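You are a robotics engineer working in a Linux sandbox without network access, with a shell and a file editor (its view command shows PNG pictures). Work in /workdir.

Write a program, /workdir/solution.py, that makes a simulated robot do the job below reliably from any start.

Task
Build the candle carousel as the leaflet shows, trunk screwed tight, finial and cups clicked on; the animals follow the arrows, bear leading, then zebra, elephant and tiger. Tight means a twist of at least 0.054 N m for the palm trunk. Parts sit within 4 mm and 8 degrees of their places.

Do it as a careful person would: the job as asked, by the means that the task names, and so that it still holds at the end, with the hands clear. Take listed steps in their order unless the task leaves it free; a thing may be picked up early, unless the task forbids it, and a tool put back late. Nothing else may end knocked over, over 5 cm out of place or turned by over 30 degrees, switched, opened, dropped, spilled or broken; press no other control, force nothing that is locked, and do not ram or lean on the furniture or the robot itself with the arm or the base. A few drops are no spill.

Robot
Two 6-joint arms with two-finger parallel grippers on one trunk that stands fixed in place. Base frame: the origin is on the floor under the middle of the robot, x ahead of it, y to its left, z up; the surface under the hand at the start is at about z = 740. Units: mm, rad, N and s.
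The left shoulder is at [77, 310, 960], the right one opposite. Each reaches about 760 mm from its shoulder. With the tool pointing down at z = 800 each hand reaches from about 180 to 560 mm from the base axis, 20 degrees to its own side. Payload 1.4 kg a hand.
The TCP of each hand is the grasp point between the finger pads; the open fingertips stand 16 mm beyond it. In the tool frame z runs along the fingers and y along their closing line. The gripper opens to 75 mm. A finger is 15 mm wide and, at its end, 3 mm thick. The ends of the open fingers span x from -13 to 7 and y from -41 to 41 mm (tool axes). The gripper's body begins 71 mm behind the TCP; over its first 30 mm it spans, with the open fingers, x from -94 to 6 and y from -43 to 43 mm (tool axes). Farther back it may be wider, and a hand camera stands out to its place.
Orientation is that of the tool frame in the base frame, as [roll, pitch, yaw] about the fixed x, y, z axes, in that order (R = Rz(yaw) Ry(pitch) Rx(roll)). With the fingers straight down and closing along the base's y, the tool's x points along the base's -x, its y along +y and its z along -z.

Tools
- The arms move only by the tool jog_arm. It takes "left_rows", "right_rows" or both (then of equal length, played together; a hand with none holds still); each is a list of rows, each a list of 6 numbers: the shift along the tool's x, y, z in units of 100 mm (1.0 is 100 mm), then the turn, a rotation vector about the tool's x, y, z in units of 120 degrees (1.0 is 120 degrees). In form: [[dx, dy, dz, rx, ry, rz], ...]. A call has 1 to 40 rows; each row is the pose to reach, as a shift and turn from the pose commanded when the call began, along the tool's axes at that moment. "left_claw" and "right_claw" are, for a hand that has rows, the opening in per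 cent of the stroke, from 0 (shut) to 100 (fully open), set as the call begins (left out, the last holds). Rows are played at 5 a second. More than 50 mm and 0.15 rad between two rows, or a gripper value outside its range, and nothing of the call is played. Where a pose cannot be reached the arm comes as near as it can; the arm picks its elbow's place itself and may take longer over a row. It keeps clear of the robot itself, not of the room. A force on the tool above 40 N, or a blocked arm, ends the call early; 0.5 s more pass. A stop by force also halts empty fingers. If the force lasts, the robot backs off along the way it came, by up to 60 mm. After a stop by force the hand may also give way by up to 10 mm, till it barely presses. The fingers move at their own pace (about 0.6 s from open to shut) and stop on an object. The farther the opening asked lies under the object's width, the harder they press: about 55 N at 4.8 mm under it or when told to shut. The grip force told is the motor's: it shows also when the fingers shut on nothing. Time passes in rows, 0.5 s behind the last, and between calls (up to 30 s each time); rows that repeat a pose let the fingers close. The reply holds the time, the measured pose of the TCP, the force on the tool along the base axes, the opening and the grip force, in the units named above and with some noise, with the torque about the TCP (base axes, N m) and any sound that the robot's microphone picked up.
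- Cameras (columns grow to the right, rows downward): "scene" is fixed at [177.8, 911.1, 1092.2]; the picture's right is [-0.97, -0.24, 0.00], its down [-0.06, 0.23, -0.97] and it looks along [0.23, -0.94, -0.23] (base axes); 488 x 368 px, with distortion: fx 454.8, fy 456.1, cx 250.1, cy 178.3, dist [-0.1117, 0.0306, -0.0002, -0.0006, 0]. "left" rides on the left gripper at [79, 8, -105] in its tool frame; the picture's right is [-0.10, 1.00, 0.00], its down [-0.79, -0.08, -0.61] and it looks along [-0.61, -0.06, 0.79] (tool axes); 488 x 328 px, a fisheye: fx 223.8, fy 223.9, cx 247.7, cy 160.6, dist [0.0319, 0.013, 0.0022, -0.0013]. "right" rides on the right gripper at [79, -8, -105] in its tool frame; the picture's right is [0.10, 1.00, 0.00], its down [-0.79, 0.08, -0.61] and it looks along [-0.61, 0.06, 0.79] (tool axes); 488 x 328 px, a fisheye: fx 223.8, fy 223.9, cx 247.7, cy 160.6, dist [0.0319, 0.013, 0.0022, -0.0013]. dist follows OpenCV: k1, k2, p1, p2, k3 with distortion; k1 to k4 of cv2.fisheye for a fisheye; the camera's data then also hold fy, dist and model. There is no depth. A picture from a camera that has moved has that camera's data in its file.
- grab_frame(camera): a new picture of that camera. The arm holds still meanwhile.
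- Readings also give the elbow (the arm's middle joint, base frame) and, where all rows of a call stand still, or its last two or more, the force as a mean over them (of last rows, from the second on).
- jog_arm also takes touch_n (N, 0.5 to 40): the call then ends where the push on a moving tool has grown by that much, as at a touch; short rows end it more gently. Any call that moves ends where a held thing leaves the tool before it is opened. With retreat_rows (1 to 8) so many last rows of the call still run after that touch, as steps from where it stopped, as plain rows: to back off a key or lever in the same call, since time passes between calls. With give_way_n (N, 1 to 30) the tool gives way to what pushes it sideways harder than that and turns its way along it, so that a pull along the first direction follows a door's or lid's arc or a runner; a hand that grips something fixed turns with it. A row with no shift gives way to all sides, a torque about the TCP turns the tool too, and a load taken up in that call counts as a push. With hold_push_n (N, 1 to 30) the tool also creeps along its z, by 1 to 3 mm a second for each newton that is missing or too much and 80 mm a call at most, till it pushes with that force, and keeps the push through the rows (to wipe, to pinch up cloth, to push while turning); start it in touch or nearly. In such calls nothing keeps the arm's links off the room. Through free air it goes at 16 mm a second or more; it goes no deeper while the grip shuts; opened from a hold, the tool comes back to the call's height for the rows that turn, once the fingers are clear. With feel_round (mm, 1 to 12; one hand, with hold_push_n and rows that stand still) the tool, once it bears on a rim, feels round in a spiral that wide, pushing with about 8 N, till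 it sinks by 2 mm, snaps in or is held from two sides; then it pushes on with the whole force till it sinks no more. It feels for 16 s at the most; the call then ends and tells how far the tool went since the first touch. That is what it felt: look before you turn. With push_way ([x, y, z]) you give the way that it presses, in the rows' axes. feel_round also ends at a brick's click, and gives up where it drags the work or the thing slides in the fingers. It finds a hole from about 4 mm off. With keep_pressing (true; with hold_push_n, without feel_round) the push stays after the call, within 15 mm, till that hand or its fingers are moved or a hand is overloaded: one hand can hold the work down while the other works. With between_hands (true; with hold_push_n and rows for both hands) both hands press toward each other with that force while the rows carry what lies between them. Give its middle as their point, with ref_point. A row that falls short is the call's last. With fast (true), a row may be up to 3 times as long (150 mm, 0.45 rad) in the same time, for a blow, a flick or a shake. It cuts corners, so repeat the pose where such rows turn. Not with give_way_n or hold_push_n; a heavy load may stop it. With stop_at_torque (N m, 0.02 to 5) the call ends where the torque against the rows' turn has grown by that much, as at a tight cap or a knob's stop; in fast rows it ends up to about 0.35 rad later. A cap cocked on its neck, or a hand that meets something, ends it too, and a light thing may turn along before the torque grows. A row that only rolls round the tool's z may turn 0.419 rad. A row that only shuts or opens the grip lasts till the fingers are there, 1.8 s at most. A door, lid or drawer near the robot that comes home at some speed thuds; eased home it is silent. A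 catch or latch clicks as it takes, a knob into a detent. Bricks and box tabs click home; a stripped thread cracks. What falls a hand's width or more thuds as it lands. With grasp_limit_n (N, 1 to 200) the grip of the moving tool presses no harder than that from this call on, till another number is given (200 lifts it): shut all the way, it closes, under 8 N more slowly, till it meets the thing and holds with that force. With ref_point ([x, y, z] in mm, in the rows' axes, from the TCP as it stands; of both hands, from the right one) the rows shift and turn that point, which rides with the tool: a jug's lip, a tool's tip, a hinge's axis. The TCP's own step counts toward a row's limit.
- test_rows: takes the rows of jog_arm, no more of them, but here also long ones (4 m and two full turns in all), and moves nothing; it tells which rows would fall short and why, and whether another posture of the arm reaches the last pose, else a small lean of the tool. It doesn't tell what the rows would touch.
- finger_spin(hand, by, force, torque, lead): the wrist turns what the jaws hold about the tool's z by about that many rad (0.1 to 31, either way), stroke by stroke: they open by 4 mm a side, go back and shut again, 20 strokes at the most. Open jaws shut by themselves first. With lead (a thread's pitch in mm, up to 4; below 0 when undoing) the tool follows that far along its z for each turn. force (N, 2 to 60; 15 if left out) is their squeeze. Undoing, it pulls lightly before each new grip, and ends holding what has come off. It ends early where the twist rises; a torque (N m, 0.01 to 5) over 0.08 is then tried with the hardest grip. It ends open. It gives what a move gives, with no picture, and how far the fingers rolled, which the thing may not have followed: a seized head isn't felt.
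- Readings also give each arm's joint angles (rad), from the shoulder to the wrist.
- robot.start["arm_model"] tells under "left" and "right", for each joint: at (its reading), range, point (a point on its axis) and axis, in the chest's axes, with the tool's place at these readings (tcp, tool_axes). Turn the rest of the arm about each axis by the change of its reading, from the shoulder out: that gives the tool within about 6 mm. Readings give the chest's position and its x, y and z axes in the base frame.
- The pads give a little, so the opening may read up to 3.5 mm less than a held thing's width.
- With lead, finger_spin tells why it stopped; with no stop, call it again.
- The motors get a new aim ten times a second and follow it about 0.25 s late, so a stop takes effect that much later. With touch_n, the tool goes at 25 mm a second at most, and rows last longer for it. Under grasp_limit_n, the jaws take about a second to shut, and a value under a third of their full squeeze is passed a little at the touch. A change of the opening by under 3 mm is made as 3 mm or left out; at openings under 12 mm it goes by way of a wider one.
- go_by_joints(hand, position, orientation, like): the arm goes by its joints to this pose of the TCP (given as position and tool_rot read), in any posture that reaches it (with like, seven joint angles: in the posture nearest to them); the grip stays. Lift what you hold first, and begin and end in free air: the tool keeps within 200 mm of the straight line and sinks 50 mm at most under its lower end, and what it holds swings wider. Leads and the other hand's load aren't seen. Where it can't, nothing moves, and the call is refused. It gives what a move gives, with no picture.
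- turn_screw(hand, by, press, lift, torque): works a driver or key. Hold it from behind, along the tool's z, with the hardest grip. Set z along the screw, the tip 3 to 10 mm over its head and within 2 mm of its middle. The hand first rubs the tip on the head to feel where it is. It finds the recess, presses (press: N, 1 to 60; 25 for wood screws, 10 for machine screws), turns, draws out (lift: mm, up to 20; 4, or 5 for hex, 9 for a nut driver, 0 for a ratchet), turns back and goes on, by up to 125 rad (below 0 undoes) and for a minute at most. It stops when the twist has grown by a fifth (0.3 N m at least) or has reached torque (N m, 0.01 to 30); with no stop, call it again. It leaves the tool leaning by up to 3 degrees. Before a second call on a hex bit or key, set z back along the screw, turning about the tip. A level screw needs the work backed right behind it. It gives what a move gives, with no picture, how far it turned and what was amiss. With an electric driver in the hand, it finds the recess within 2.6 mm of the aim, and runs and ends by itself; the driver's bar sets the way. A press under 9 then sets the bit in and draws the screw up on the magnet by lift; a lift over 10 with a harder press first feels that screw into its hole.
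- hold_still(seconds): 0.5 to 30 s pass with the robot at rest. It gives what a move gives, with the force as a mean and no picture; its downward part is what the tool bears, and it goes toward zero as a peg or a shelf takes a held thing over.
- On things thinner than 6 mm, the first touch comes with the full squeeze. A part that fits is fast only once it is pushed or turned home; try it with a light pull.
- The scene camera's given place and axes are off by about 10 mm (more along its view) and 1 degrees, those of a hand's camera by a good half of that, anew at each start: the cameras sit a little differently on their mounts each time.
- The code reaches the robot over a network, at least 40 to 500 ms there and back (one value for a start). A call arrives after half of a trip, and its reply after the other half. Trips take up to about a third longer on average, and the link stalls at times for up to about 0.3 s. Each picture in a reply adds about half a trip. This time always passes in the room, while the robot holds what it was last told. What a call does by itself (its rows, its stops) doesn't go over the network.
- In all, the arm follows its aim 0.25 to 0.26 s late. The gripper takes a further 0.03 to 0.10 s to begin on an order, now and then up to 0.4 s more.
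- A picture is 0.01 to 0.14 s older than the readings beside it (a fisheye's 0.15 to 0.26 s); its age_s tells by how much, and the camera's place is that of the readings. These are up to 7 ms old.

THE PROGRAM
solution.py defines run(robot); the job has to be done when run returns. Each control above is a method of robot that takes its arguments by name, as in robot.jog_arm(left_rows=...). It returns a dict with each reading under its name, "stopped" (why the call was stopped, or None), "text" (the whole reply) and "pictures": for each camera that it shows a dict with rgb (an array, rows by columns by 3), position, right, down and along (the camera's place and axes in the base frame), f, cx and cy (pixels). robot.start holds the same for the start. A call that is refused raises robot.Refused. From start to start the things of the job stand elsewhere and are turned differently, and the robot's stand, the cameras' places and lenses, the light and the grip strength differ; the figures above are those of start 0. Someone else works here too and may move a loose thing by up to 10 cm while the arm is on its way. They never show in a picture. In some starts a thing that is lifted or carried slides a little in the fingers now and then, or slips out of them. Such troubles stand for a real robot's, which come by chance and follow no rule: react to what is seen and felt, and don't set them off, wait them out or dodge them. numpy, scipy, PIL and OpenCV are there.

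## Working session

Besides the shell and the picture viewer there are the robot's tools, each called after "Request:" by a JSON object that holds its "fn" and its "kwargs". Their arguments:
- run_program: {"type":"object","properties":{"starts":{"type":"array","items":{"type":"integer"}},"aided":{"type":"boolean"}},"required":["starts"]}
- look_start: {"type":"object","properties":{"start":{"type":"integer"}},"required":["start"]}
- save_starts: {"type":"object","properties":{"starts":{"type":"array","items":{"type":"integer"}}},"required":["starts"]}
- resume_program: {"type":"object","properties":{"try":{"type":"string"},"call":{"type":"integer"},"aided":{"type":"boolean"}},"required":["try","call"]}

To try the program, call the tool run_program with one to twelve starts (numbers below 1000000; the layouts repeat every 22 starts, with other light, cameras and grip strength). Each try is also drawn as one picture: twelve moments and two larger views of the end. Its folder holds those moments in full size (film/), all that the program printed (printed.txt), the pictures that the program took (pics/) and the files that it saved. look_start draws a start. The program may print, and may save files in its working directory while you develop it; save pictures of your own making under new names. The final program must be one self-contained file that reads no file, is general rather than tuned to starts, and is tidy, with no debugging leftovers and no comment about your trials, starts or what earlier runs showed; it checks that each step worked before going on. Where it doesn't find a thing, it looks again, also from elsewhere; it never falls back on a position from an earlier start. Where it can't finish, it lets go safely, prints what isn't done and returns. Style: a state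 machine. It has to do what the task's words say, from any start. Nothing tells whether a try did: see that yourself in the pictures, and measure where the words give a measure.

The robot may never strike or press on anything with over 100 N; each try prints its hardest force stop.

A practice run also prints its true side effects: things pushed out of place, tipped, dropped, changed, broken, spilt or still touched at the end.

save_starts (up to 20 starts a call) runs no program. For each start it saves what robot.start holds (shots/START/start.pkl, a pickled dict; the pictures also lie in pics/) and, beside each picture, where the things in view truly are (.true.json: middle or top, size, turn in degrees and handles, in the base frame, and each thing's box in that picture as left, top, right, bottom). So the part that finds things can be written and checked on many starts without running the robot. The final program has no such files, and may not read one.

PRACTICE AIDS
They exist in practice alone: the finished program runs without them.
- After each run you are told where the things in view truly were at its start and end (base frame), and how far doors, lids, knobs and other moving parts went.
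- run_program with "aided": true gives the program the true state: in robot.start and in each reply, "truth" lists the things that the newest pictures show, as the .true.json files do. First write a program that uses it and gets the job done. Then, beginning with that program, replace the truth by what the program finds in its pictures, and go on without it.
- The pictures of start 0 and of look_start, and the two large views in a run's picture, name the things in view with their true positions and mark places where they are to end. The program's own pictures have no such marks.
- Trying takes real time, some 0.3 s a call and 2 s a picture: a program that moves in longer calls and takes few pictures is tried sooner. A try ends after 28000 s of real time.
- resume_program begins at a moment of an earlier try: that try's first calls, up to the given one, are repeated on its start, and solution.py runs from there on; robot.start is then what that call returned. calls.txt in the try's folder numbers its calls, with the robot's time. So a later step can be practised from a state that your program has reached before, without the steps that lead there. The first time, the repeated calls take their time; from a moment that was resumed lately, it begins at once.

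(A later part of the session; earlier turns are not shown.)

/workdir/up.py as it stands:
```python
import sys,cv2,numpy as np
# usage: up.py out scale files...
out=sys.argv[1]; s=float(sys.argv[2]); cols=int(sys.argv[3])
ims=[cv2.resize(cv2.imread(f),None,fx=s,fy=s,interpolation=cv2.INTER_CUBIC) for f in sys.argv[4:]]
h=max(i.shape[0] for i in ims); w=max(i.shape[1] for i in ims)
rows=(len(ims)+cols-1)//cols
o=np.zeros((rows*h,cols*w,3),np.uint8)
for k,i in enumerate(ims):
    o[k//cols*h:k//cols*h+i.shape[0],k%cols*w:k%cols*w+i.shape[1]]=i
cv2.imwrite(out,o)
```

View /workdir/v/a.png

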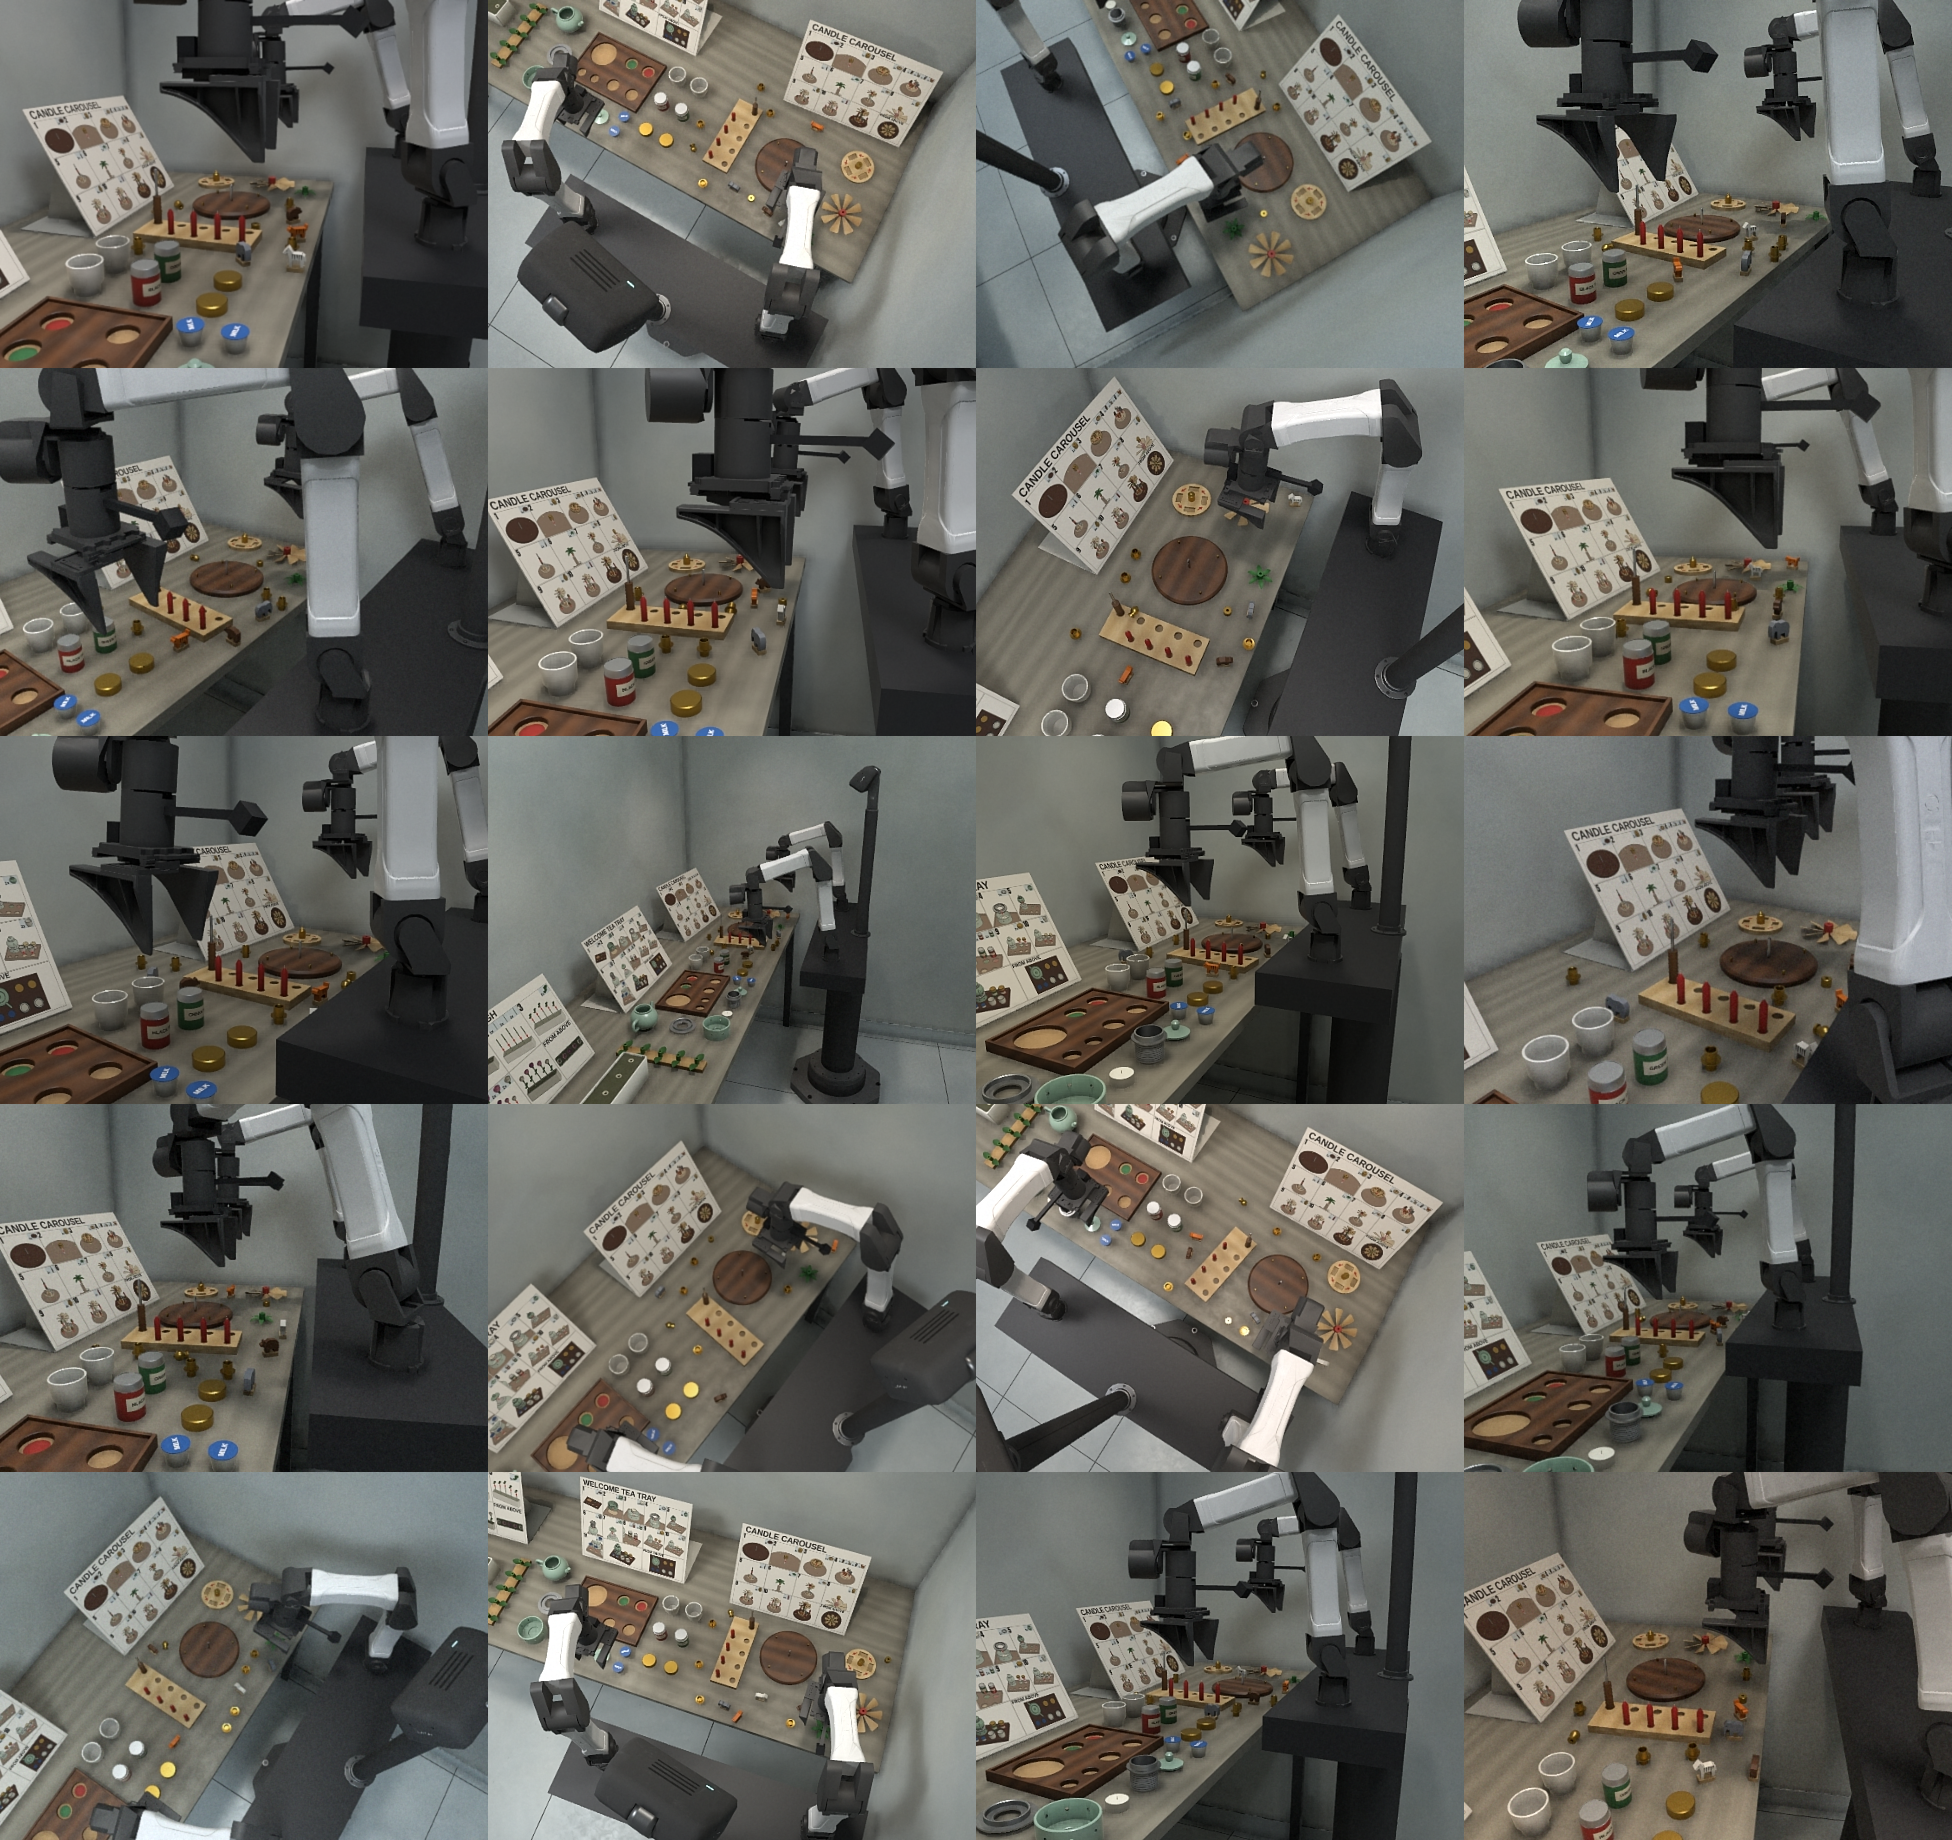

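View /workdir/v/b.png

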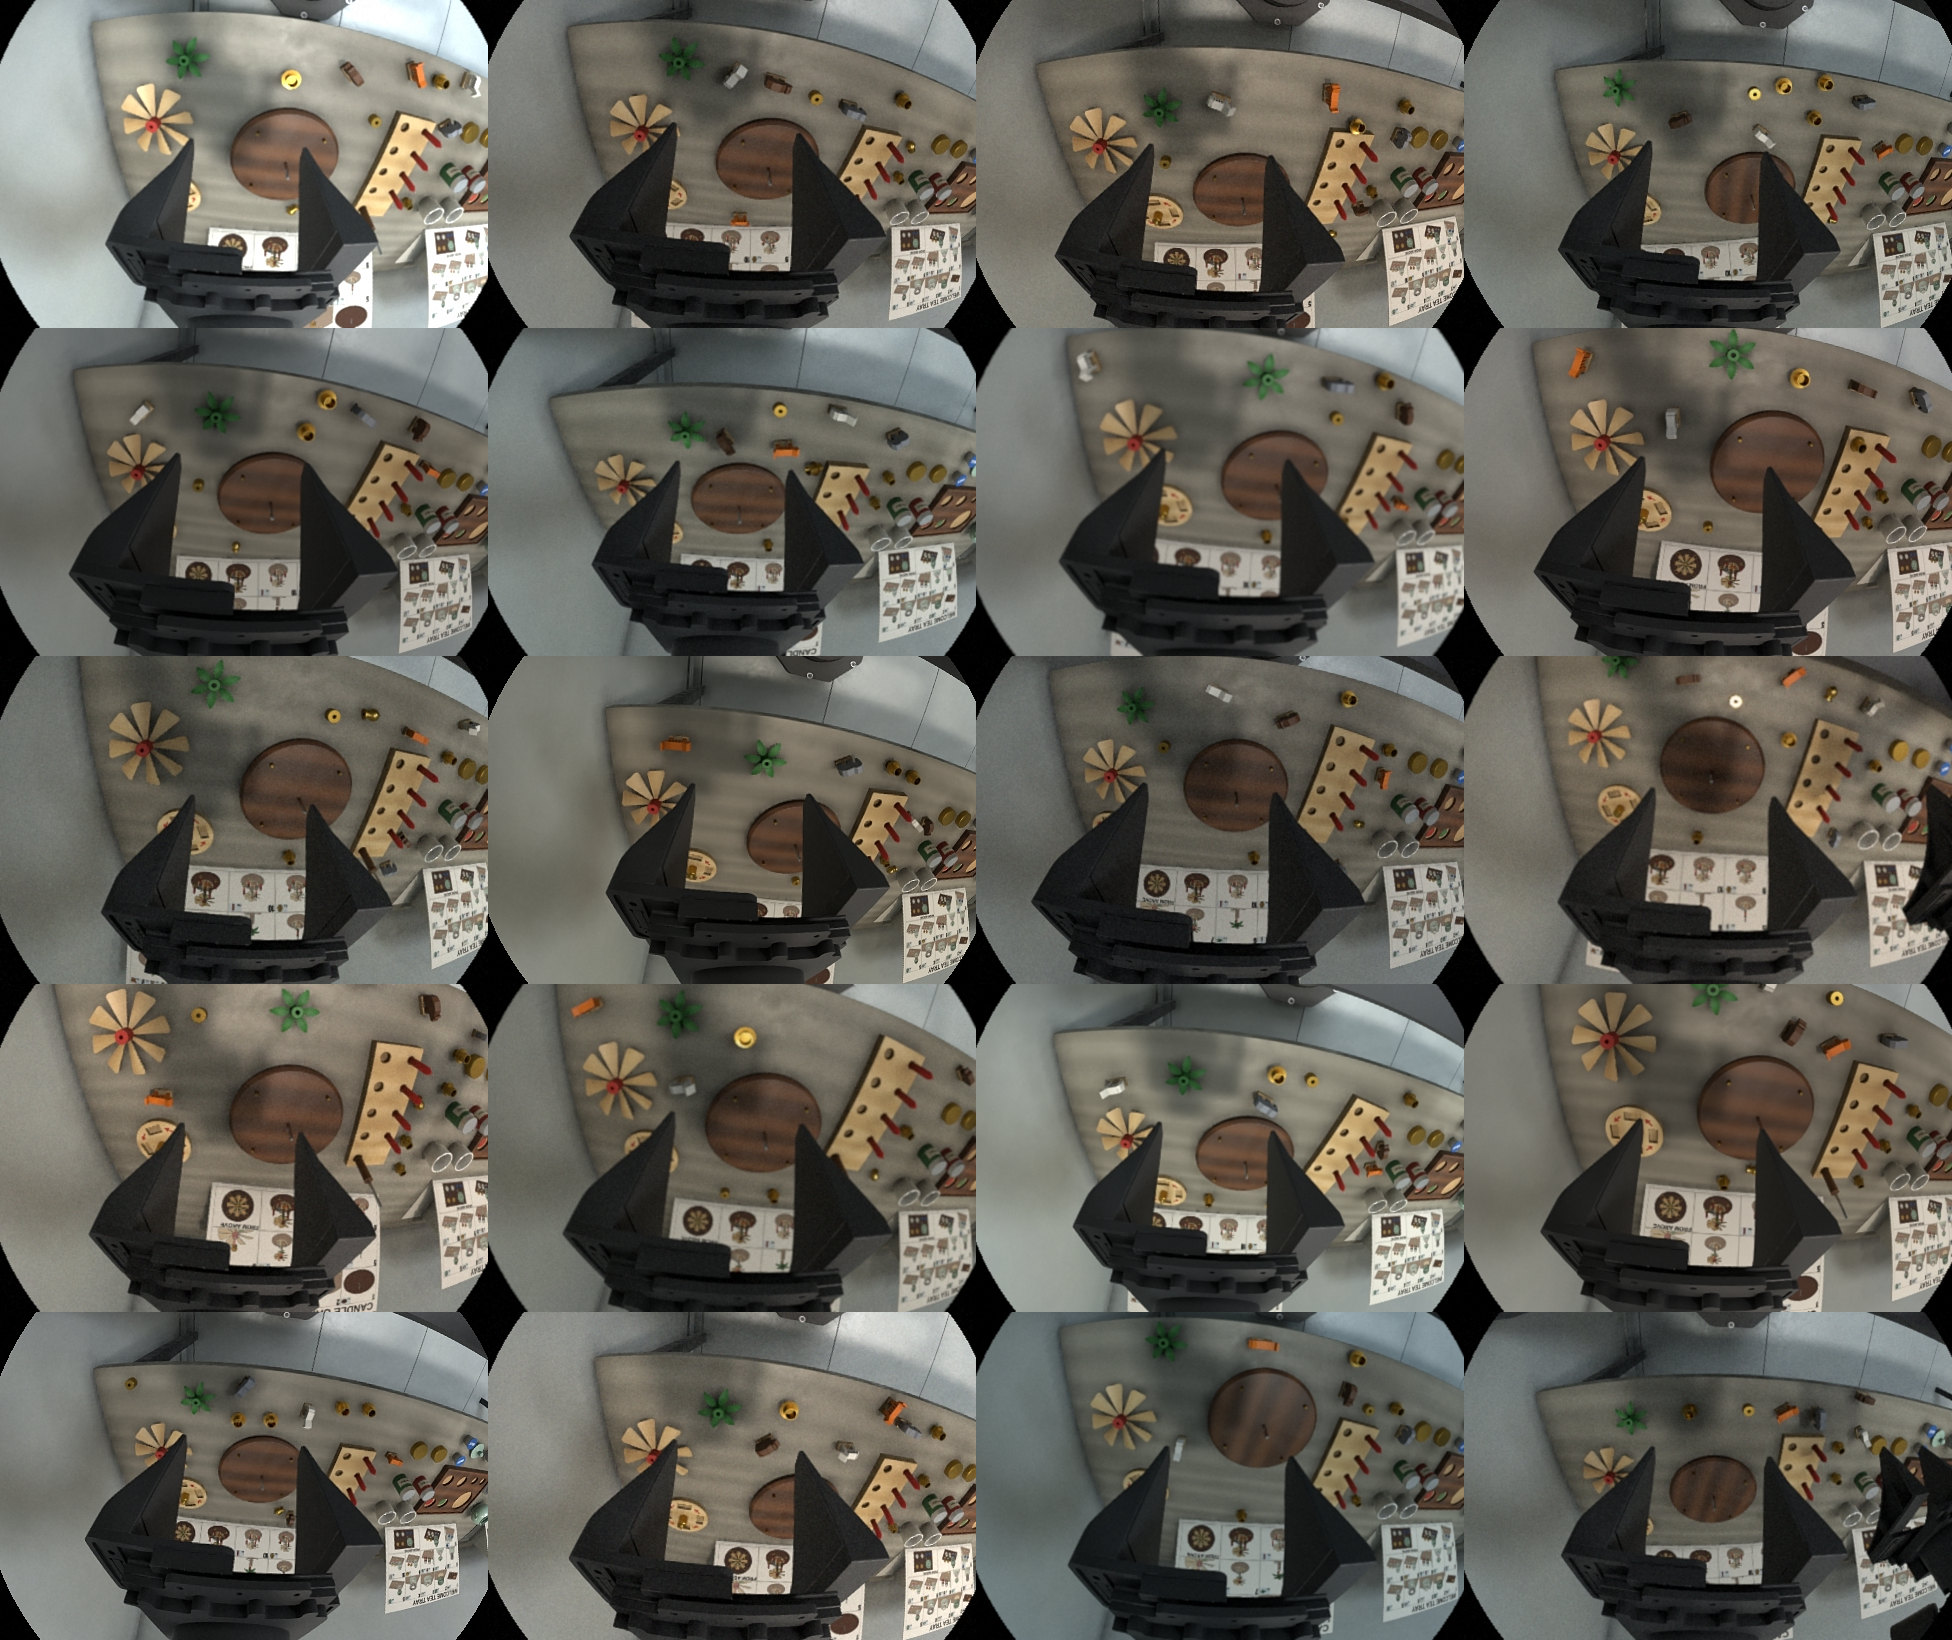

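Request:
{"fn": "save_starts", "kwargs": {"starts": [20,21,22,23,24,25,26,27,28,29,30,31,32,33,34,35,36,37,38,39]}}

```text
shots/20: start.pkl, pics/000_scene.true.json, pics/000_right.true.json, pics/000_left.true.json
shots/21: start.pkl, pics/000_scene.true.json, pics/000_right.true.json, pics/000_left.true.json
shots/22: start.pkl, pics/000_scene.true.json, pics/000_right.true.json, pics/000_left.true.json
shots/23: start.pkl, pics/000_scene.true.json, pics/000_right.true.json, pics/000_left.true.json
shots/24: start.pkl, pics/000_scene.true.json, pics/000_right.true.json, pics/000_left.true.json
shots/25: start.pkl, pics/000_scene.true.json, pics/000_right.true.json, pics/000_left.true.json
shots/26: start.pkl, pics/000_scene.true.json, pics/000_right.true.json, pics/000_left.true.json
shots/27: start.pkl, pics/000_scene.true.json, pics/000_right.true.json, pics/000_left.true.json
shots/28: start.pkl, pics/000_scene.true.json, pics/000_right.true.json, pics/000_left.true.json
shots/29: start.pkl, pics/000_scene.true.json, pics/000_right.true.json, pics/000_left.true.json
shots/30: start.pkl, pics/000_scene.true.json, pics/000_right.true.json, pics/000_left.true.json
shots/31: start.pkl, pics/000_scene.true.json, pics/000_right.true.json, pics/000_left.true.json
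shots/32: start.pkl, pics/000_scene.true.json, pics/000_right.true.json, pics/000_left.true.json
shots/33: start.pkl, pics/000_scene.true.json, pics/000_right.true.json, pics/000_left.true.json
shots/34: start.pkl, pics/000_scene.true.json, pics/000_right.true.json, pics/000_left.true.json
shots/35: start.pkl, pics/000_scene.true.json, pics/000_right.true.json, pics/000_left.true.json
shots/36: start.pkl, pics/000_scene.true.json, pics/000_right.true.json, pics/000_left.true.json
shots/37: start.pkl, pics/000_scene.true.json, pics/000_right.true.json, pics/000_left.true.json
shots/38: start.pkl, pics/000_scene.true.json, pics/000_right.true.json, pics/000_left.true.json
shots/39: start.pkl, pics/000_scene.true.json, pics/000_right.true.json, pics/000_left.true.json
```

```bash
cd /workdir; cat > tab.py <<'E'
import json,pickle,numpy as np
def truth(s):
    th={}
    for c in ['scene','right','left']:
        for t in json.load(open(f'shots/{s}/pics/000_{c}.true.json'))['things']:
            th[(t['name'],tuple(t['centre']))]=t
    return [th[k] for k in sorted(th)]
if __name__=='__main__':
  for s in range(26):
    d=pickle.load(open(f'shots/{s}/start.pkl','rb'))
    o=[]
    for t in truth(s):
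        n=t['name'].split()[-1][:5]
        if n=='candl' and any(x.startswith('candl') for x in o): continue
        o.append(f"{n}({t['centre'][0]:.0f},{t['centre'][1]:.0f},{t['yaw']:.0f}"+(f",T{t['tilt']}" if t['tilt'] else '')+")")
    print(s,'z',truth(s)[0]['foot_top_z'][0],'chest',d['chest position'],'L',d['left_position'],'R',d['right_position'],'\n   ',' '.join(o))
E
python3 tab.py
```

```text
0 z 740.0 chest [0.1, 0.1, 960.1] L [275.0, 447.0, 1009.3] R [344.0, -195.7, 959.1] 
    colla(389,12,-13) finia(612,-92,63,T85) cup(636,-19,72) base(485,-131,-91) fan(428,-360,100) turnt(595,-342,123) crown(322,-300,98) trunk(592,66,88) candl(389,123,88) bear(316,-58,-130) eleph(370,184,131) tiger(291,55,34) zebra(276,190,2)
1 z 740.0 chest [0.1, 0.0, 960.1] L [275.9, 446.3, 957.7] R [341.4, -197.0, 958.8] 
    colla(387,-69,5) finia(443,177,121,T85) cup(744,87,102) base(533,-115,-90) fan(483,-344,92) turnt(649,-323,143) crown(356,-275,81) trunk(648,60,90) candl(443,110,90) bear(372,-135,81) eleph(391,-5,88) tiger(705,-144,-90) zebra(366,-197,148)
2 z 740.0 chest [-0.2, -0.1, 960.1] L [297.9, 405.1, 993.0] R [294.5, -262.7, 959.0] 
    colla(446,-347,-161) finia(679,58,130,T85) cup(358,-17,1,T18) base(524,-205,-91) fan(406,-462,91) turnt(586,-382,99) crown(346,-344,108) trunk(598,-40,90) candl(393,10,90) bear(572,93,107) eleph(371,100,-180) tiger(307,-84,-169) zebra(331,-252,70)
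3 z 740.0 chest [-0.0, 0.0, 960.1] L [291.1, 419.1, 1000.6] R [330.4, -220.8, 992.7] 
    colla(350,-154,176) finia(659,106,-18,T85) cup(384,-41,-65) base(562,-134,-179) fan(478,-410,100) turnt(627,-386,-66) crown(346,-383,-70) trunk(648,10,90) candl(443,60,90) bear(399,-275,110) eleph(342,52,-77) tiger(438,146,133) zebra(423,-130,58)
4 z 740.0 chest [0.1, 0.1, 959.8] L [276.3, 443.3, 1008.7] R [375.4, -191.8, 958.1] 
    colla(556,-255,-131) finia(728,-174,-75,T85) cup(375,-76,101) cup(567,195,-99) base(573,-123,-89) fan(530,-362,95) turnt(686,-362,-77) crown(421,-227,-97) candl(451,117,86) bear(384,103,-11) eleph(385,-14,-113) tiger(454,182,82) zebra(420,-338,133)
5 z 740.0 chest [0.0, -0.1, 960.1] L [276.2, 440.1, 1003.0] R [301.9, -141.4, 959.0] 
    colla(330,-66,66) finia(542,21,170,T85) cup(442,192,-74) base(533,-115,-90) fan(489,-347,93) turnt(639,-297,-78) crown(376,-209,-180) trunk(648,60,90) candl(443,110,90) bear(388,-145,34) eleph(348,158,-55) tiger(393,-49,99) zebra(321,30,88)
6 z 740.0 chest [-0.2, 0.0, 960.1] L [281.4, 434.8, 958.1] R [328.6, -219.3, 959.1] 
    colla(349,-45,-84) finia(554,50,82,T85) cup(271,14,96) base(483,-115,-90) fan(423,-355,105) turnt(570,-316,-75) crown(309,-167,-123) trunk(586,62,91) candl(381,110,91) bear(307,75,-154) eleph(296,-66,102) tiger(500,192,-96) zebra(299,-418,20)
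7 z 740.0 chest [-0.1, -0.1, 960.0] L [278.3, 438.2, 986.1] R [350.8, -181.4, 959.0] 
    colla(605,-174,-50) finia(606,-49,92,T85) cup(393,60,90) base(461,-80,-88) fan(423,-350,93) turnt(572,-299,-71) crown(291,-158,122) trunk(598,60,90) candl(393,110,90) bear(305,41,84) eleph(292,167,45) tiger(296,-366,-29) zebra(388,-234,5)
8 z 740.0 chest [-0.1, -0.0, 959.9] L [274.8, 448.2, 958.1] R [333.0, -212.5, 959.0] 
    colla(294,-89,34) finia(279,-27,-153,T85) cup(724,111,60) base(433,-115,-90) fan(362,-360,94) turnt(532,-309,-76) crown(271,-259,110) trunk(551,64,92) candl(345,107,92) bear(518,172,-119) eleph(614,178,120) tiger(291,67,83) zebra(239,199,-63)
9 z 740.0 chest [0.1, -0.1, 960.2] L [296.8, 400.2, 958.5] R [319.4, -296.5, 959.1] 
    colla(664,-122,-54) finia(613,148,43,T85) cup(572,91,157) base(533,-165,-90) fan(472,-437,175) turnt(638,-370,-100) crown(371,-256,-151) trunk(619,-16,93) candl(412,21,93) bear(454,151,20) eleph(353,-122,122) tiger(353,-391,90) zebra(443,94,65)
10 z 740.0 chest [-0.1, -0.0, 960.0] L [278.7, 436.9, 993.5] R [299.5, -147.8, 1012.9] 
    colla(355,-245,118) finia(492,175,9,T85) cup(603,105,-146) base(433,-115,-90) fan(407,-352,95) turnt(556,-384,95) crown(284,-294,97) trunk(517,36,84) candl(318,106,84) bear(292,-47,-60) eleph(629,183,52) tiger(368,178,9) zebra(260,-157,68)
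11 z 740.0 chest [-0.1, 0.1, 960.0] L [265.6, 72.0, 1003.7] R [292.4, -161.7, 1023.8] 
    colla(255,-140,24) finia(209,21,-90,T85) cup(318,166,-1) base(383,-165,-90) fan(329,-386,96) turnt(488,-352,-73) crown(197,-339,-97) trunk(486,15,87) candl(284,75,87) bear(227,-218,101) eleph(508,139,2) tiger(199,-57,139) zebra(208,102,157)
12 z 740.0 chest [0.1, 0.1, 960.1] L [314.9, 117.5, 958.8] R [355.7, -220.4, 958.6] 
    colla(302,-280,-171) finia(419,105,143,T85) cup(379,162,-157) base(472,-147,-91) fan(320,-392,97) turnt(527,-372,-73) crown(296,-153,-147) trunk(548,7,94) candl(340,43,94) bear(251,52,25) eleph(264,201,90) tiger(424,-350,81) zebra(233,-52,95)
13 z 740.0 chest [0.1, -0.1, 960.2] L [297.4, 402.8, 957.1] R [355.8, -273.1, 959.1] 
    colla(655,-261,137) finia(558,57,-81,T85) cup(339,-269,-49) base(483,-215,-90) fan(428,-460,100) turnt(572,-413,-79) crown(319,-362,115) trunk(515,-71,86) candl(314,-6,86) bear(289,135,-121) eleph(654,-5,97) tiger(305,-493,-70) zebra(418,-347,103)
14 z 740.0 chest [0.1, 0.2, 960.0] L [313.0, 356.6, 956.9] R [273.8, -283.4, 958.6] 
    colla(301,-138,44) finia(663,23,144,T85) cup(625,-278,-122) base(483,-215,-90) fan(456,-446,110) turnt(617,-386,-180) crown(324,-335,113) trunk(541,-66,80) candl(347,17,80) bear(418,80,-163) eleph(351,-206,67) tiger(477,90,107) zebra(342,-451,-79)
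15 z 740.0 chest [0.1, 0.0, 960.0] L [273.0, 443.9, 956.8] R [338.4, -203.4, 959.0] 
    colla(232,-42,-82) finia(557,-93,-19,T85) cup(371,209,-111) base(433,-115,-90) fan(326,-343,172) turnt(493,-322,178) crown(254,-206,-166) trunk(539,57,93) candl(332,97,93) bear(292,-93,159) eleph(261,75,-72) tiger(299,-26,132) zebra(228,-137,168)
16 z 740.0 chest [-0.0, 0.0, 960.2] L [293.5, 408.7, 957.6] R [283.7, -176.0, 1022.2] 
    colla(335,-381,-83) finia(662,-50,55,T85) cup(351,17,31) base(533,-115,-90) fan(487,-336,91) turnt(621,-296,-78) crown(366,-254,105) trunk(664,60,89) candl(460,115,89) bear(682,-14,175) eleph(331,-170,143) tiger(451,193,84) zebra(374,-50,-8)
17 z 740.0 chest [-0.1, -0.1, 960.1] L [287.8, 423.7, 990.5] R [320.1, -231.8, 960.1] 
    colla(682,-417,32) finia(683,148,140,T85) cup(619,194,33) base(584,-91,-86) fan(473,-371,100) turnt(638,-328,-95) crown(381,-262,105) trunk(648,60,90) candl(443,110,90) bear(427,-182,130) eleph(353,57,84) tiger(330,6,-21) zebra(418,-46,-87)
18 z 740.0 chest [-0.1, 0.0, 960.0] L [289.3, 422.7, 958.5] R [329.2, -217.7, 1004.1] 
    colla(357,48,80) cup(273,-14,-162) cup(339,108,163) base(417,-148,172) fan(429,-405,97) turnt(602,-379,-60) crown(291,-318,81) trunk(612,6,87) candl(410,66,87) bear(335,-13,-1) eleph(385,158,177) tiger(282,-173,-88) zebra(477,-294,-10)
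19 z 740.0 chest [0.2, -0.0, 960.1] L [320.4, 98.1, 960.0] R [301.9, -141.3, 1006.9] 
    colla(359,-59,-89) finia(670,144,2,T85) cup(430,149,-72) base(555,-116,167) fan(498,-338,84) turnt(661,-323,17) crown(375,-270,113) trunk(635,44,92) candl(428,87,92) bear(314,173,-93) eleph(363,76,8) tiger(357,8,125) zebra(397,200,31)
20 z 740.0 chest [-0.0, -0.0, 959.9] L [314.9, 115.6, 959.6] R [301.9, -140.2, 960.0] 
    colla(359,-178,130) finia(689,72,158,T85) cup(405,-101,94) base(567,-124,-1) fan(472,-407,95) turnt(626,-300,175) crown(341,-382,63) trunk(636,14,89) candl(432,68,89) bear(413,135,27) eleph(342,129,-18) tiger(542,149,-120) zebra(346,66,47)
21 z 740.0 chest [-0.1, -0.1, 960.0] L [287.1, 422.8, 957.7] R [287.1, -171.2, 1028.1] 
    colla(338,-84,179) finia(681,-175,-70,T85) cup(586,147,-46) base(531,-160,-88) fan(486,-402,90) turnt(639,-346,-76) crown(332,-327,33) trunk(628,-12,84) candl(429,58,84) bear(525,122,-18) eleph(452,148,45) tiger(363,-150,114) zebra(318,-225,88)
22 z 740.0 chest [-0.1, 0.0, 959.9] L [271.8, 447.1, 957.5] R [311.4, -123.0, 959.3] 
    colla(389,12,-13) finia(612,-92,63,T85) cup(636,-19,72) base(485,-131,-91) fan(428,-360,100) turnt(595,-342,123) crown(322,-300,98) trunk(592,66,88) candl(389,123,88) bear(316,-58,-130) eleph(370,184,131) tiger(291,55,34) zebra(276,190,2)
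23 z 740.0 chest [0.1, 0.1, 960.0] L [277.9, 444.3, 1015.6] R [349.2, -183.7, 958.7] 
    colla(387,-69,5) finia(443,177,121,T85) cup(744,87,102) base(533,-115,-90) fan(483,-344,92) turnt(649,-323,143) crown(356,-275,81) trunk(648,60,90) candl(443,110,90) bear(372,-135,81) eleph(391,-5,88) tiger(705,-144,-90) zebra(366,-197,148)
24 z 740.0 chest [-0.0, -0.0, 960.1] L [298.3, 403.5, 958.3] R [329.7, -217.6, 958.9] 
    colla(446,-347,-161) finia(679,58,130,T85) cup(358,-17,1,T18) base(524,-205,-91) fan(406,-462,91) turnt(586,-382,99) crown(346,-344,108) trunk(598,-40,90) candl(393,10,90) bear(572,93,107) eleph(371,100,-180) tiger(307,-84,-169) zebra(331,-252,70)
25 z 740.0 chest [-0.1, -0.0, 959.9] L [292.0, 419.7, 999.1] R [342.1, -202.4, 959.6] 
    colla(350,-154,176) finia(659,106,-18,T85) cup(384,-41,-65) base(562,-134,-179) fan(478,-410,100) turnt(627,-386,-66) crown(346,-383,-70) trunk(648,10,90) candl(443,60,90) bear(399,-275,110) eleph(342,52,-77) tiger(438,146,133) zebra(423,-130,58)
```

```bash
cd /workdir; cat > geo.py <<'E'
import numpy as np, cv2, pickle, json
def axes(p): return np.array([p['right'],p['down'],p['along']],float).T
def rays(p,uv):
    uv=np.asarray(uv,float).reshape(-1,1,2)
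    K=np.array([[p['f'],0,p['cx']],[0,p['fy'],p['cy']],[0,0,1]])
    if p['model']=='fisheye':
        x=(uv[:,0,0]-p['cx'])/p['f']; y=(uv[:,0,1]-p['cy'])/p['fy']
        td=np.hypot(x,y); th=td.copy(); k=p['dist']
        for _ in range(10):
            t2=th*th
            th=th-(th*(1+k[0]*t2+k[1]*t2**2+k[2]*t2**3+k[3]*t2**4)-td)/(1+3*k[0]*t2+5*k[1]*t2**2+7*k[2]*t2**3+9*k[3]*t2**4)
        s=np.sin(th)/np.maximum(td,1e-9)
        d=np.stack([x*s,y*s,np.cos(th)],1)
    else:
        n=cv2.undistortPoints(uv,K,np.array(p['dist'],float))[:,0]
        d=np.c_[n,np.ones(len(n))]
    d=d@axes(p).T
    return d/np.linalg.norm(d,axis=1,keepdims=True)
def onplane(p,uv,z):
    d=rays(p,uv); o=np.array(p['position'])
    return o+d*((z-o[2])/d[:,2])[:,None]
def proj(p,X):
    X=np.asarray(X,float).reshape(-1,3)
    c=(X-np.array(p['position']))@axes(p)
    if p['model']=='fisheye':
        r=np.hypot(c[:,0],c[:,1]); th=np.arctan2(r,c[:,2]); k=p['dist']; t2=th*th
        td=th*(1+k[0]*t2+k[1]*t2**2+k[2]*t2**3+k[3]*t2**4)
        s=td/np.maximum(r,1e-9)
        return np.stack([p['cx']+p['f']*c[:,0]*s,p['cy']+p['fy']*c[:,1]*s],1)
    K=np.array([[p['f'],0,p['cx']],[0,p['fy'],p['cy']],[0,0,1]])
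    return cv2.projectPoints(c,np.zeros(3),np.zeros(3),K,np.array(p['dist'],float))[0][:,0]
E
python3 - <<'E'
from geo import *
d=pickle.load(open('shots/0/start.pkl','rb'))
p=d['pictures']['right']; s=d['pictures']['scene']
print(onplane(p,[[209,228],[298,230]],740))
print(onplane(s,[[95,237],[174,187]],740))
print(onplane(s,[[23,109],[124,96]],1000))
print(onplane(p,[[93,23],[210,12],[330,28],[480,75]],740))
for s in range(22):
    d=pickle.load(open(f'shots/{s}/start.pkl','rb'))
    p=d['pictures']['right']
    print(s,p['f'],p['cx'],p['cy'],p['dist'],p['rgb'].shape,d['pictures']['scene']['position'])
E
python3 up.py v/a.png 3 1 shots/17/pics/000_scene.png
```

```text
[[ 741.51569787 -253.55360373  740.        ]
 [ 732.88719027  -25.391192    740.        ]]
[[ 725.7945465    96.50434215  740.        ]
 [ 728.37669639 -349.04891523  740.        ]]
[[1020.6942226   -66.53672654 1000.        ]
 [1032.20392999 -616.81921323 1000.        ]]
[[ 278.45554319 -432.11202173  740.        ]
 [ 271.68485933 -251.35809354  740.        ]
 [ 272.37711226  -85.50566728  740.        ]
 [ 259.65312752  261.88114564  740.        ]]
0 223.8 247.7 160.6 [ 0.0319  0.013   0.0022 -0.0013] (328, 488, 3) [ 177.8  911.1 1092.2]
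1 223.8 247.7 160.6 [ 0.0319  0.013   0.0022 -0.0013] (328, 488, 3) [  60.7 -203.4 2143.7]
2 223.8 247.7 160.6 [ 0.0319  0.013   0.0022 -0.0013] (328, 488, 3) [ 285.2 -417.2 1773.2]
3 223.8 247.7 160.6 [ 0.0319  0.013   0.0022 -0.0013] (328, 488, 3) [ -27.2  795.7 1088. ]
4 223.8 247.7 160.6 [ 0.0319  0.013   0.0022 -0.0013] (328, 488, 3) [ -88.9  730.2 1259.2]
5 223.8 247.7 160.6 [ 0.0319  0.013   0.0022 -0.0013] (328, 488, 3) [ 228.5  881.2 1143. ]
6 223.8 247.7 160.6 [ 0.0319  0.013   0.0022 -0.0013] (328, 488, 3) [ 198.6  335.1 1780.5]
7 223.8 247.7 160.6 [ 0.0319  0.013   0.0022 -0.0013] (328, 488, 3) [ 249.6  909.4 1059.9]
8 223.8 247.7 160.6 [ 0.0319  0.013   0.0022 -0.0013] (328, 488, 3) [ -52.8  795.3 1071.1]
9 223.8 247.7 160.6 [ 0.0319  0.013   0.0022 -0.0013] (328, 488, 3) [ -33.2 1945.8 1639.6]
10 223.8 247.7 160.6 [ 0.0319  0.013   0.0022 -0.0013] (328, 488, 3) [-100.7 1163.6 1120.7]
11 223.8 247.7 160.6 [ 0.0319  0.013   0.0022 -0.0013] (328, 488, 3) [  53.4  605.  1135.7]
12 223.8 247.7 160.6 [ 0.0319  0.013   0.0022 -0.0013] (328, 488, 3) [ 166.8  775.  1067.1]
13 223.8 247.7 160.6 [ 0.0319  0.013   0.0022 -0.0013] (328, 488, 3) [  95.6  296.4 2108.5]
14 223.8 247.7 160.6 [ 0.0319  0.013   0.0022 -0.0013] (328, 488, 3) [ 235.5 -154.9 1824.7]
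15 223.8 247.7 160.6 [ 0.0319  0.013   0.0022 -0.0013] (328, 488, 3) [  -9.  1213.6 1102.1]
16 223.8 247.7 160.6 [ 0.0319  0.013   0.0022 -0.0013] (328, 488, 3) [ 155.4  307.8 2118.7]
17 223.8 247.7 160.6 [ 0.0319  0.013   0.0022 -0.0013] (328, 488, 3) [ -47.1 -135.  2154.8]
18 223.8 247.7 160.6 [ 0.0319  0.013   0.0022 -0.0013] (328, 488, 3) [ -71.7 1165.7 1106.4]
19 223.8 247.7 160.6 [ 0.0319  0.013   0.0022 -0.0013] (328, 488, 3) [ 298.2  703.7 1239.6]
20 223.8 247.7 160.6 [ 0.0319  0.013   0.0022 -0.0013] (328, 488, 3) [ -32.1  903.8 1359.1]
21 223.8 247.7 160.6 [ 0.0319  0.013   0.0022 -0.0013] (328, 488, 3) [ 250.8   37.5 1810.4]
```

View /workdir/v/a.png

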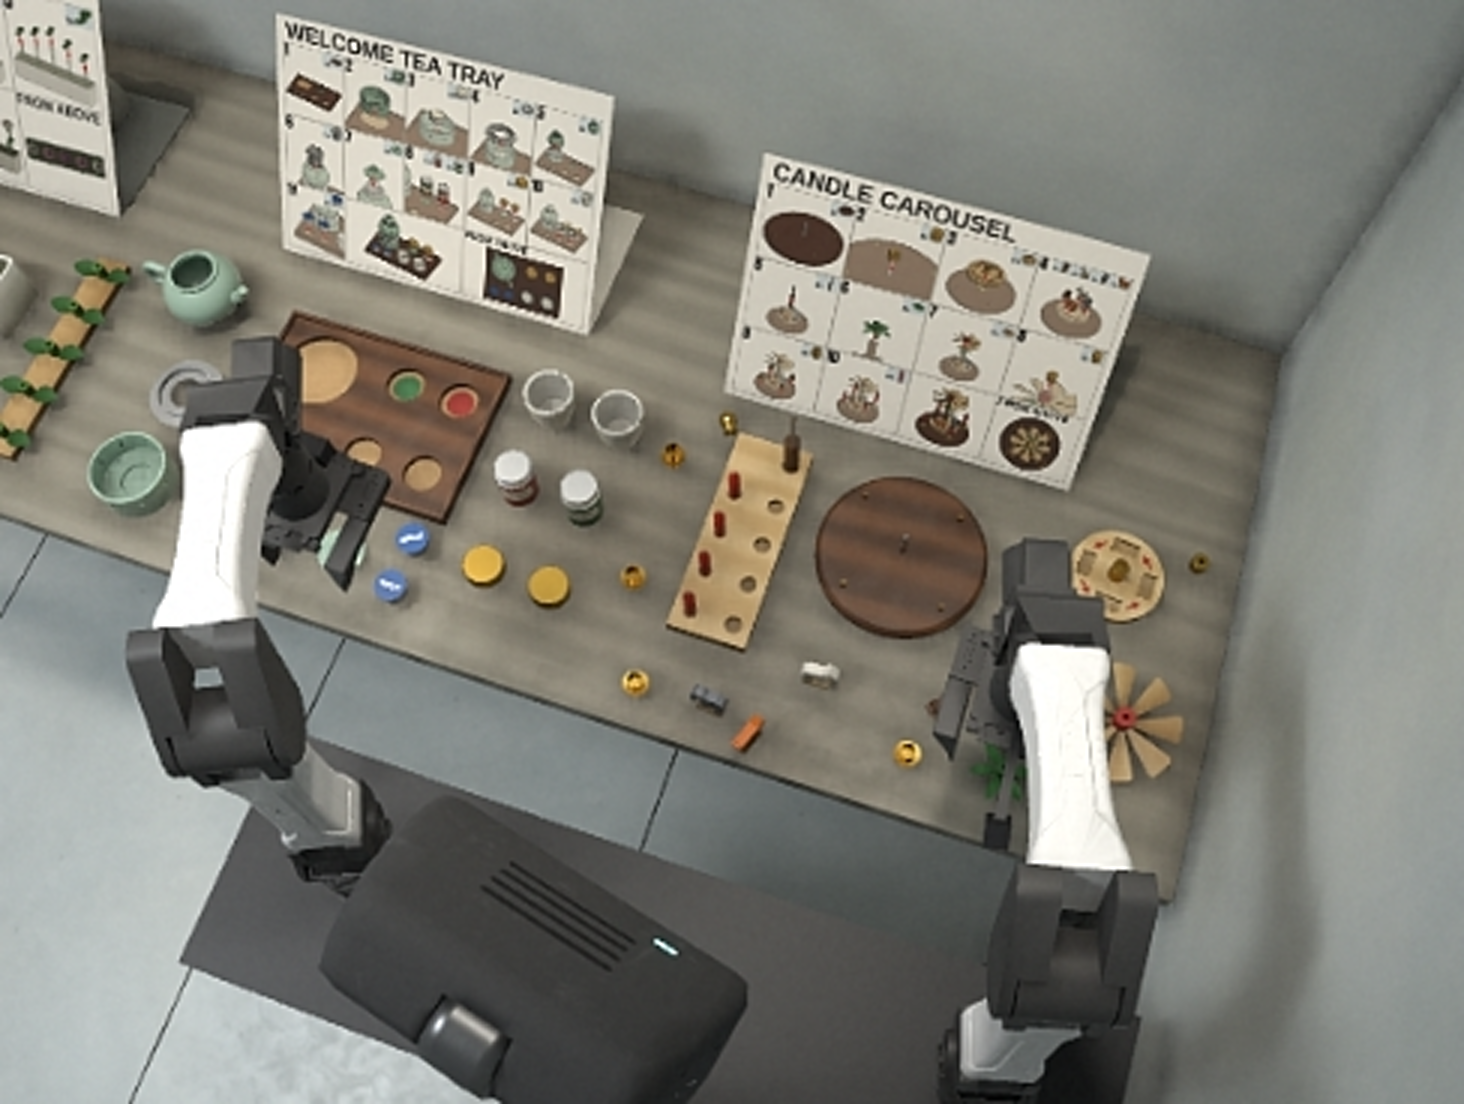

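```bash
cd /workdir; cat > base_x.py <<'E'
import numpy as np, cv2, time, os, pickle, sys
from scipy.spatial.transform import Rotation as Rot
DOWN=np.diag([-1.,1,-1])
def rz(a): return Rot.from_euler('z',a,degrees=True).as_matrix()
def ry(a): return Rot.from_euler('y',a,degrees=True).as_matrix()
def rx(a): return Rot.from_euler('x',a,degrees=True).as_matrix()
def ori(yaw=0,pitch=0,roll=0): return rz(yaw)@ry(-pitch)@rx(roll)@DOWN
LOG=[]
class Arm:
    def __init__(s,robot,side):
        s.r=robot; s.side=side; s.last=robot.start
        s.p,s.R=s.pose()
    def pose(s):
        return np.array(s.last[s.side+'_position'],float),Rot.from_euler('xyz',s.last[s.side+'_tool_rot']).as_matrix()
    def rows(s,p,R,step=35,rstep=0.14,hold=0):
        d=s.R.T@(np.asarray(p,float)-s.p); w=Rot.from_matrix(s.R.T@R).as_rotvec()
        n=max(1,int(np.ceil(max(np.linalg.norm(d)/step,np.linalg.norm(w)/rstep))))
        rows=[list(np.r_[d/100,w/np.radians(120)]*(k+1)/n) for k in range(n)]
        return [[float(x) for x in r] for r in rows+[rows[-1]]*hold]
    def go(s,p,R=None,claw=None,step=35,hold=0,**kw):
        R=s.R if R is None else R
        kw[s.side+'_rows']=s.rows(p,R,step,hold=hold)
        if claw is not None: kw[s.side+'_claw']=claw
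        t=time.time()
        s.last=s.r.jog_arm(**kw); s.p=np.array(p,float); s.R=R
        mp,mR=s.pose()
        print('go',np.round(p,1),'err',np.round(mp-p,1),np.round(np.degrees(Rot.from_matrix(mR@R.T).as_rotvec()),1),'F',s.last[s.side+'_contact_force'],'w',s.last[s.side+'_width'],'stop',s.last['stopped'],'t',s.last['t'],'pics',list(s.last.get('pictures',{})),'real %.1f'%(time.time()-t))
        LOG.append(s.last)
        return s.last
    def look(s,cam=None):
        t=time.time()
        r=s.r.grab_frame(camera=cam or s.side)
        LOG.append(r)
        print('look real %.1f'%(time.time()-t))
        return r
def save(): pickle.dump(LOG,open('log.pkl','wb'))
E
cat base_x.py > solution.py; cat >> solution.py <<'E'
def run(robot):
    print(os.getcwd(),os.listdir('.'),sys.version,os.cpu_count())
    print([k for k in dir(robot) if not k.startswith('_')])
    print(robot.start.keys()); print(robot.start.get('truth'))
    a=Arm(robot,'right')
    r=a.go([450,-195,1000],ori(0,45),hold=1); print(r['text']); print(r.keys())
    r=a.look(); print(r['text'],r.keys())
    for z,x in ((1000,730),(920,690),(850,650)):
        ys=[-290,-185,-80,25] if z!=920 else [25,-80,-185,-290]
        for y in ys:
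            a.go([x,y,z],ori(0,65),hold=1); a.look()
    a.go([450,-195,1000],ori(0,0))
    save()
E
```

```text
(no output)
```

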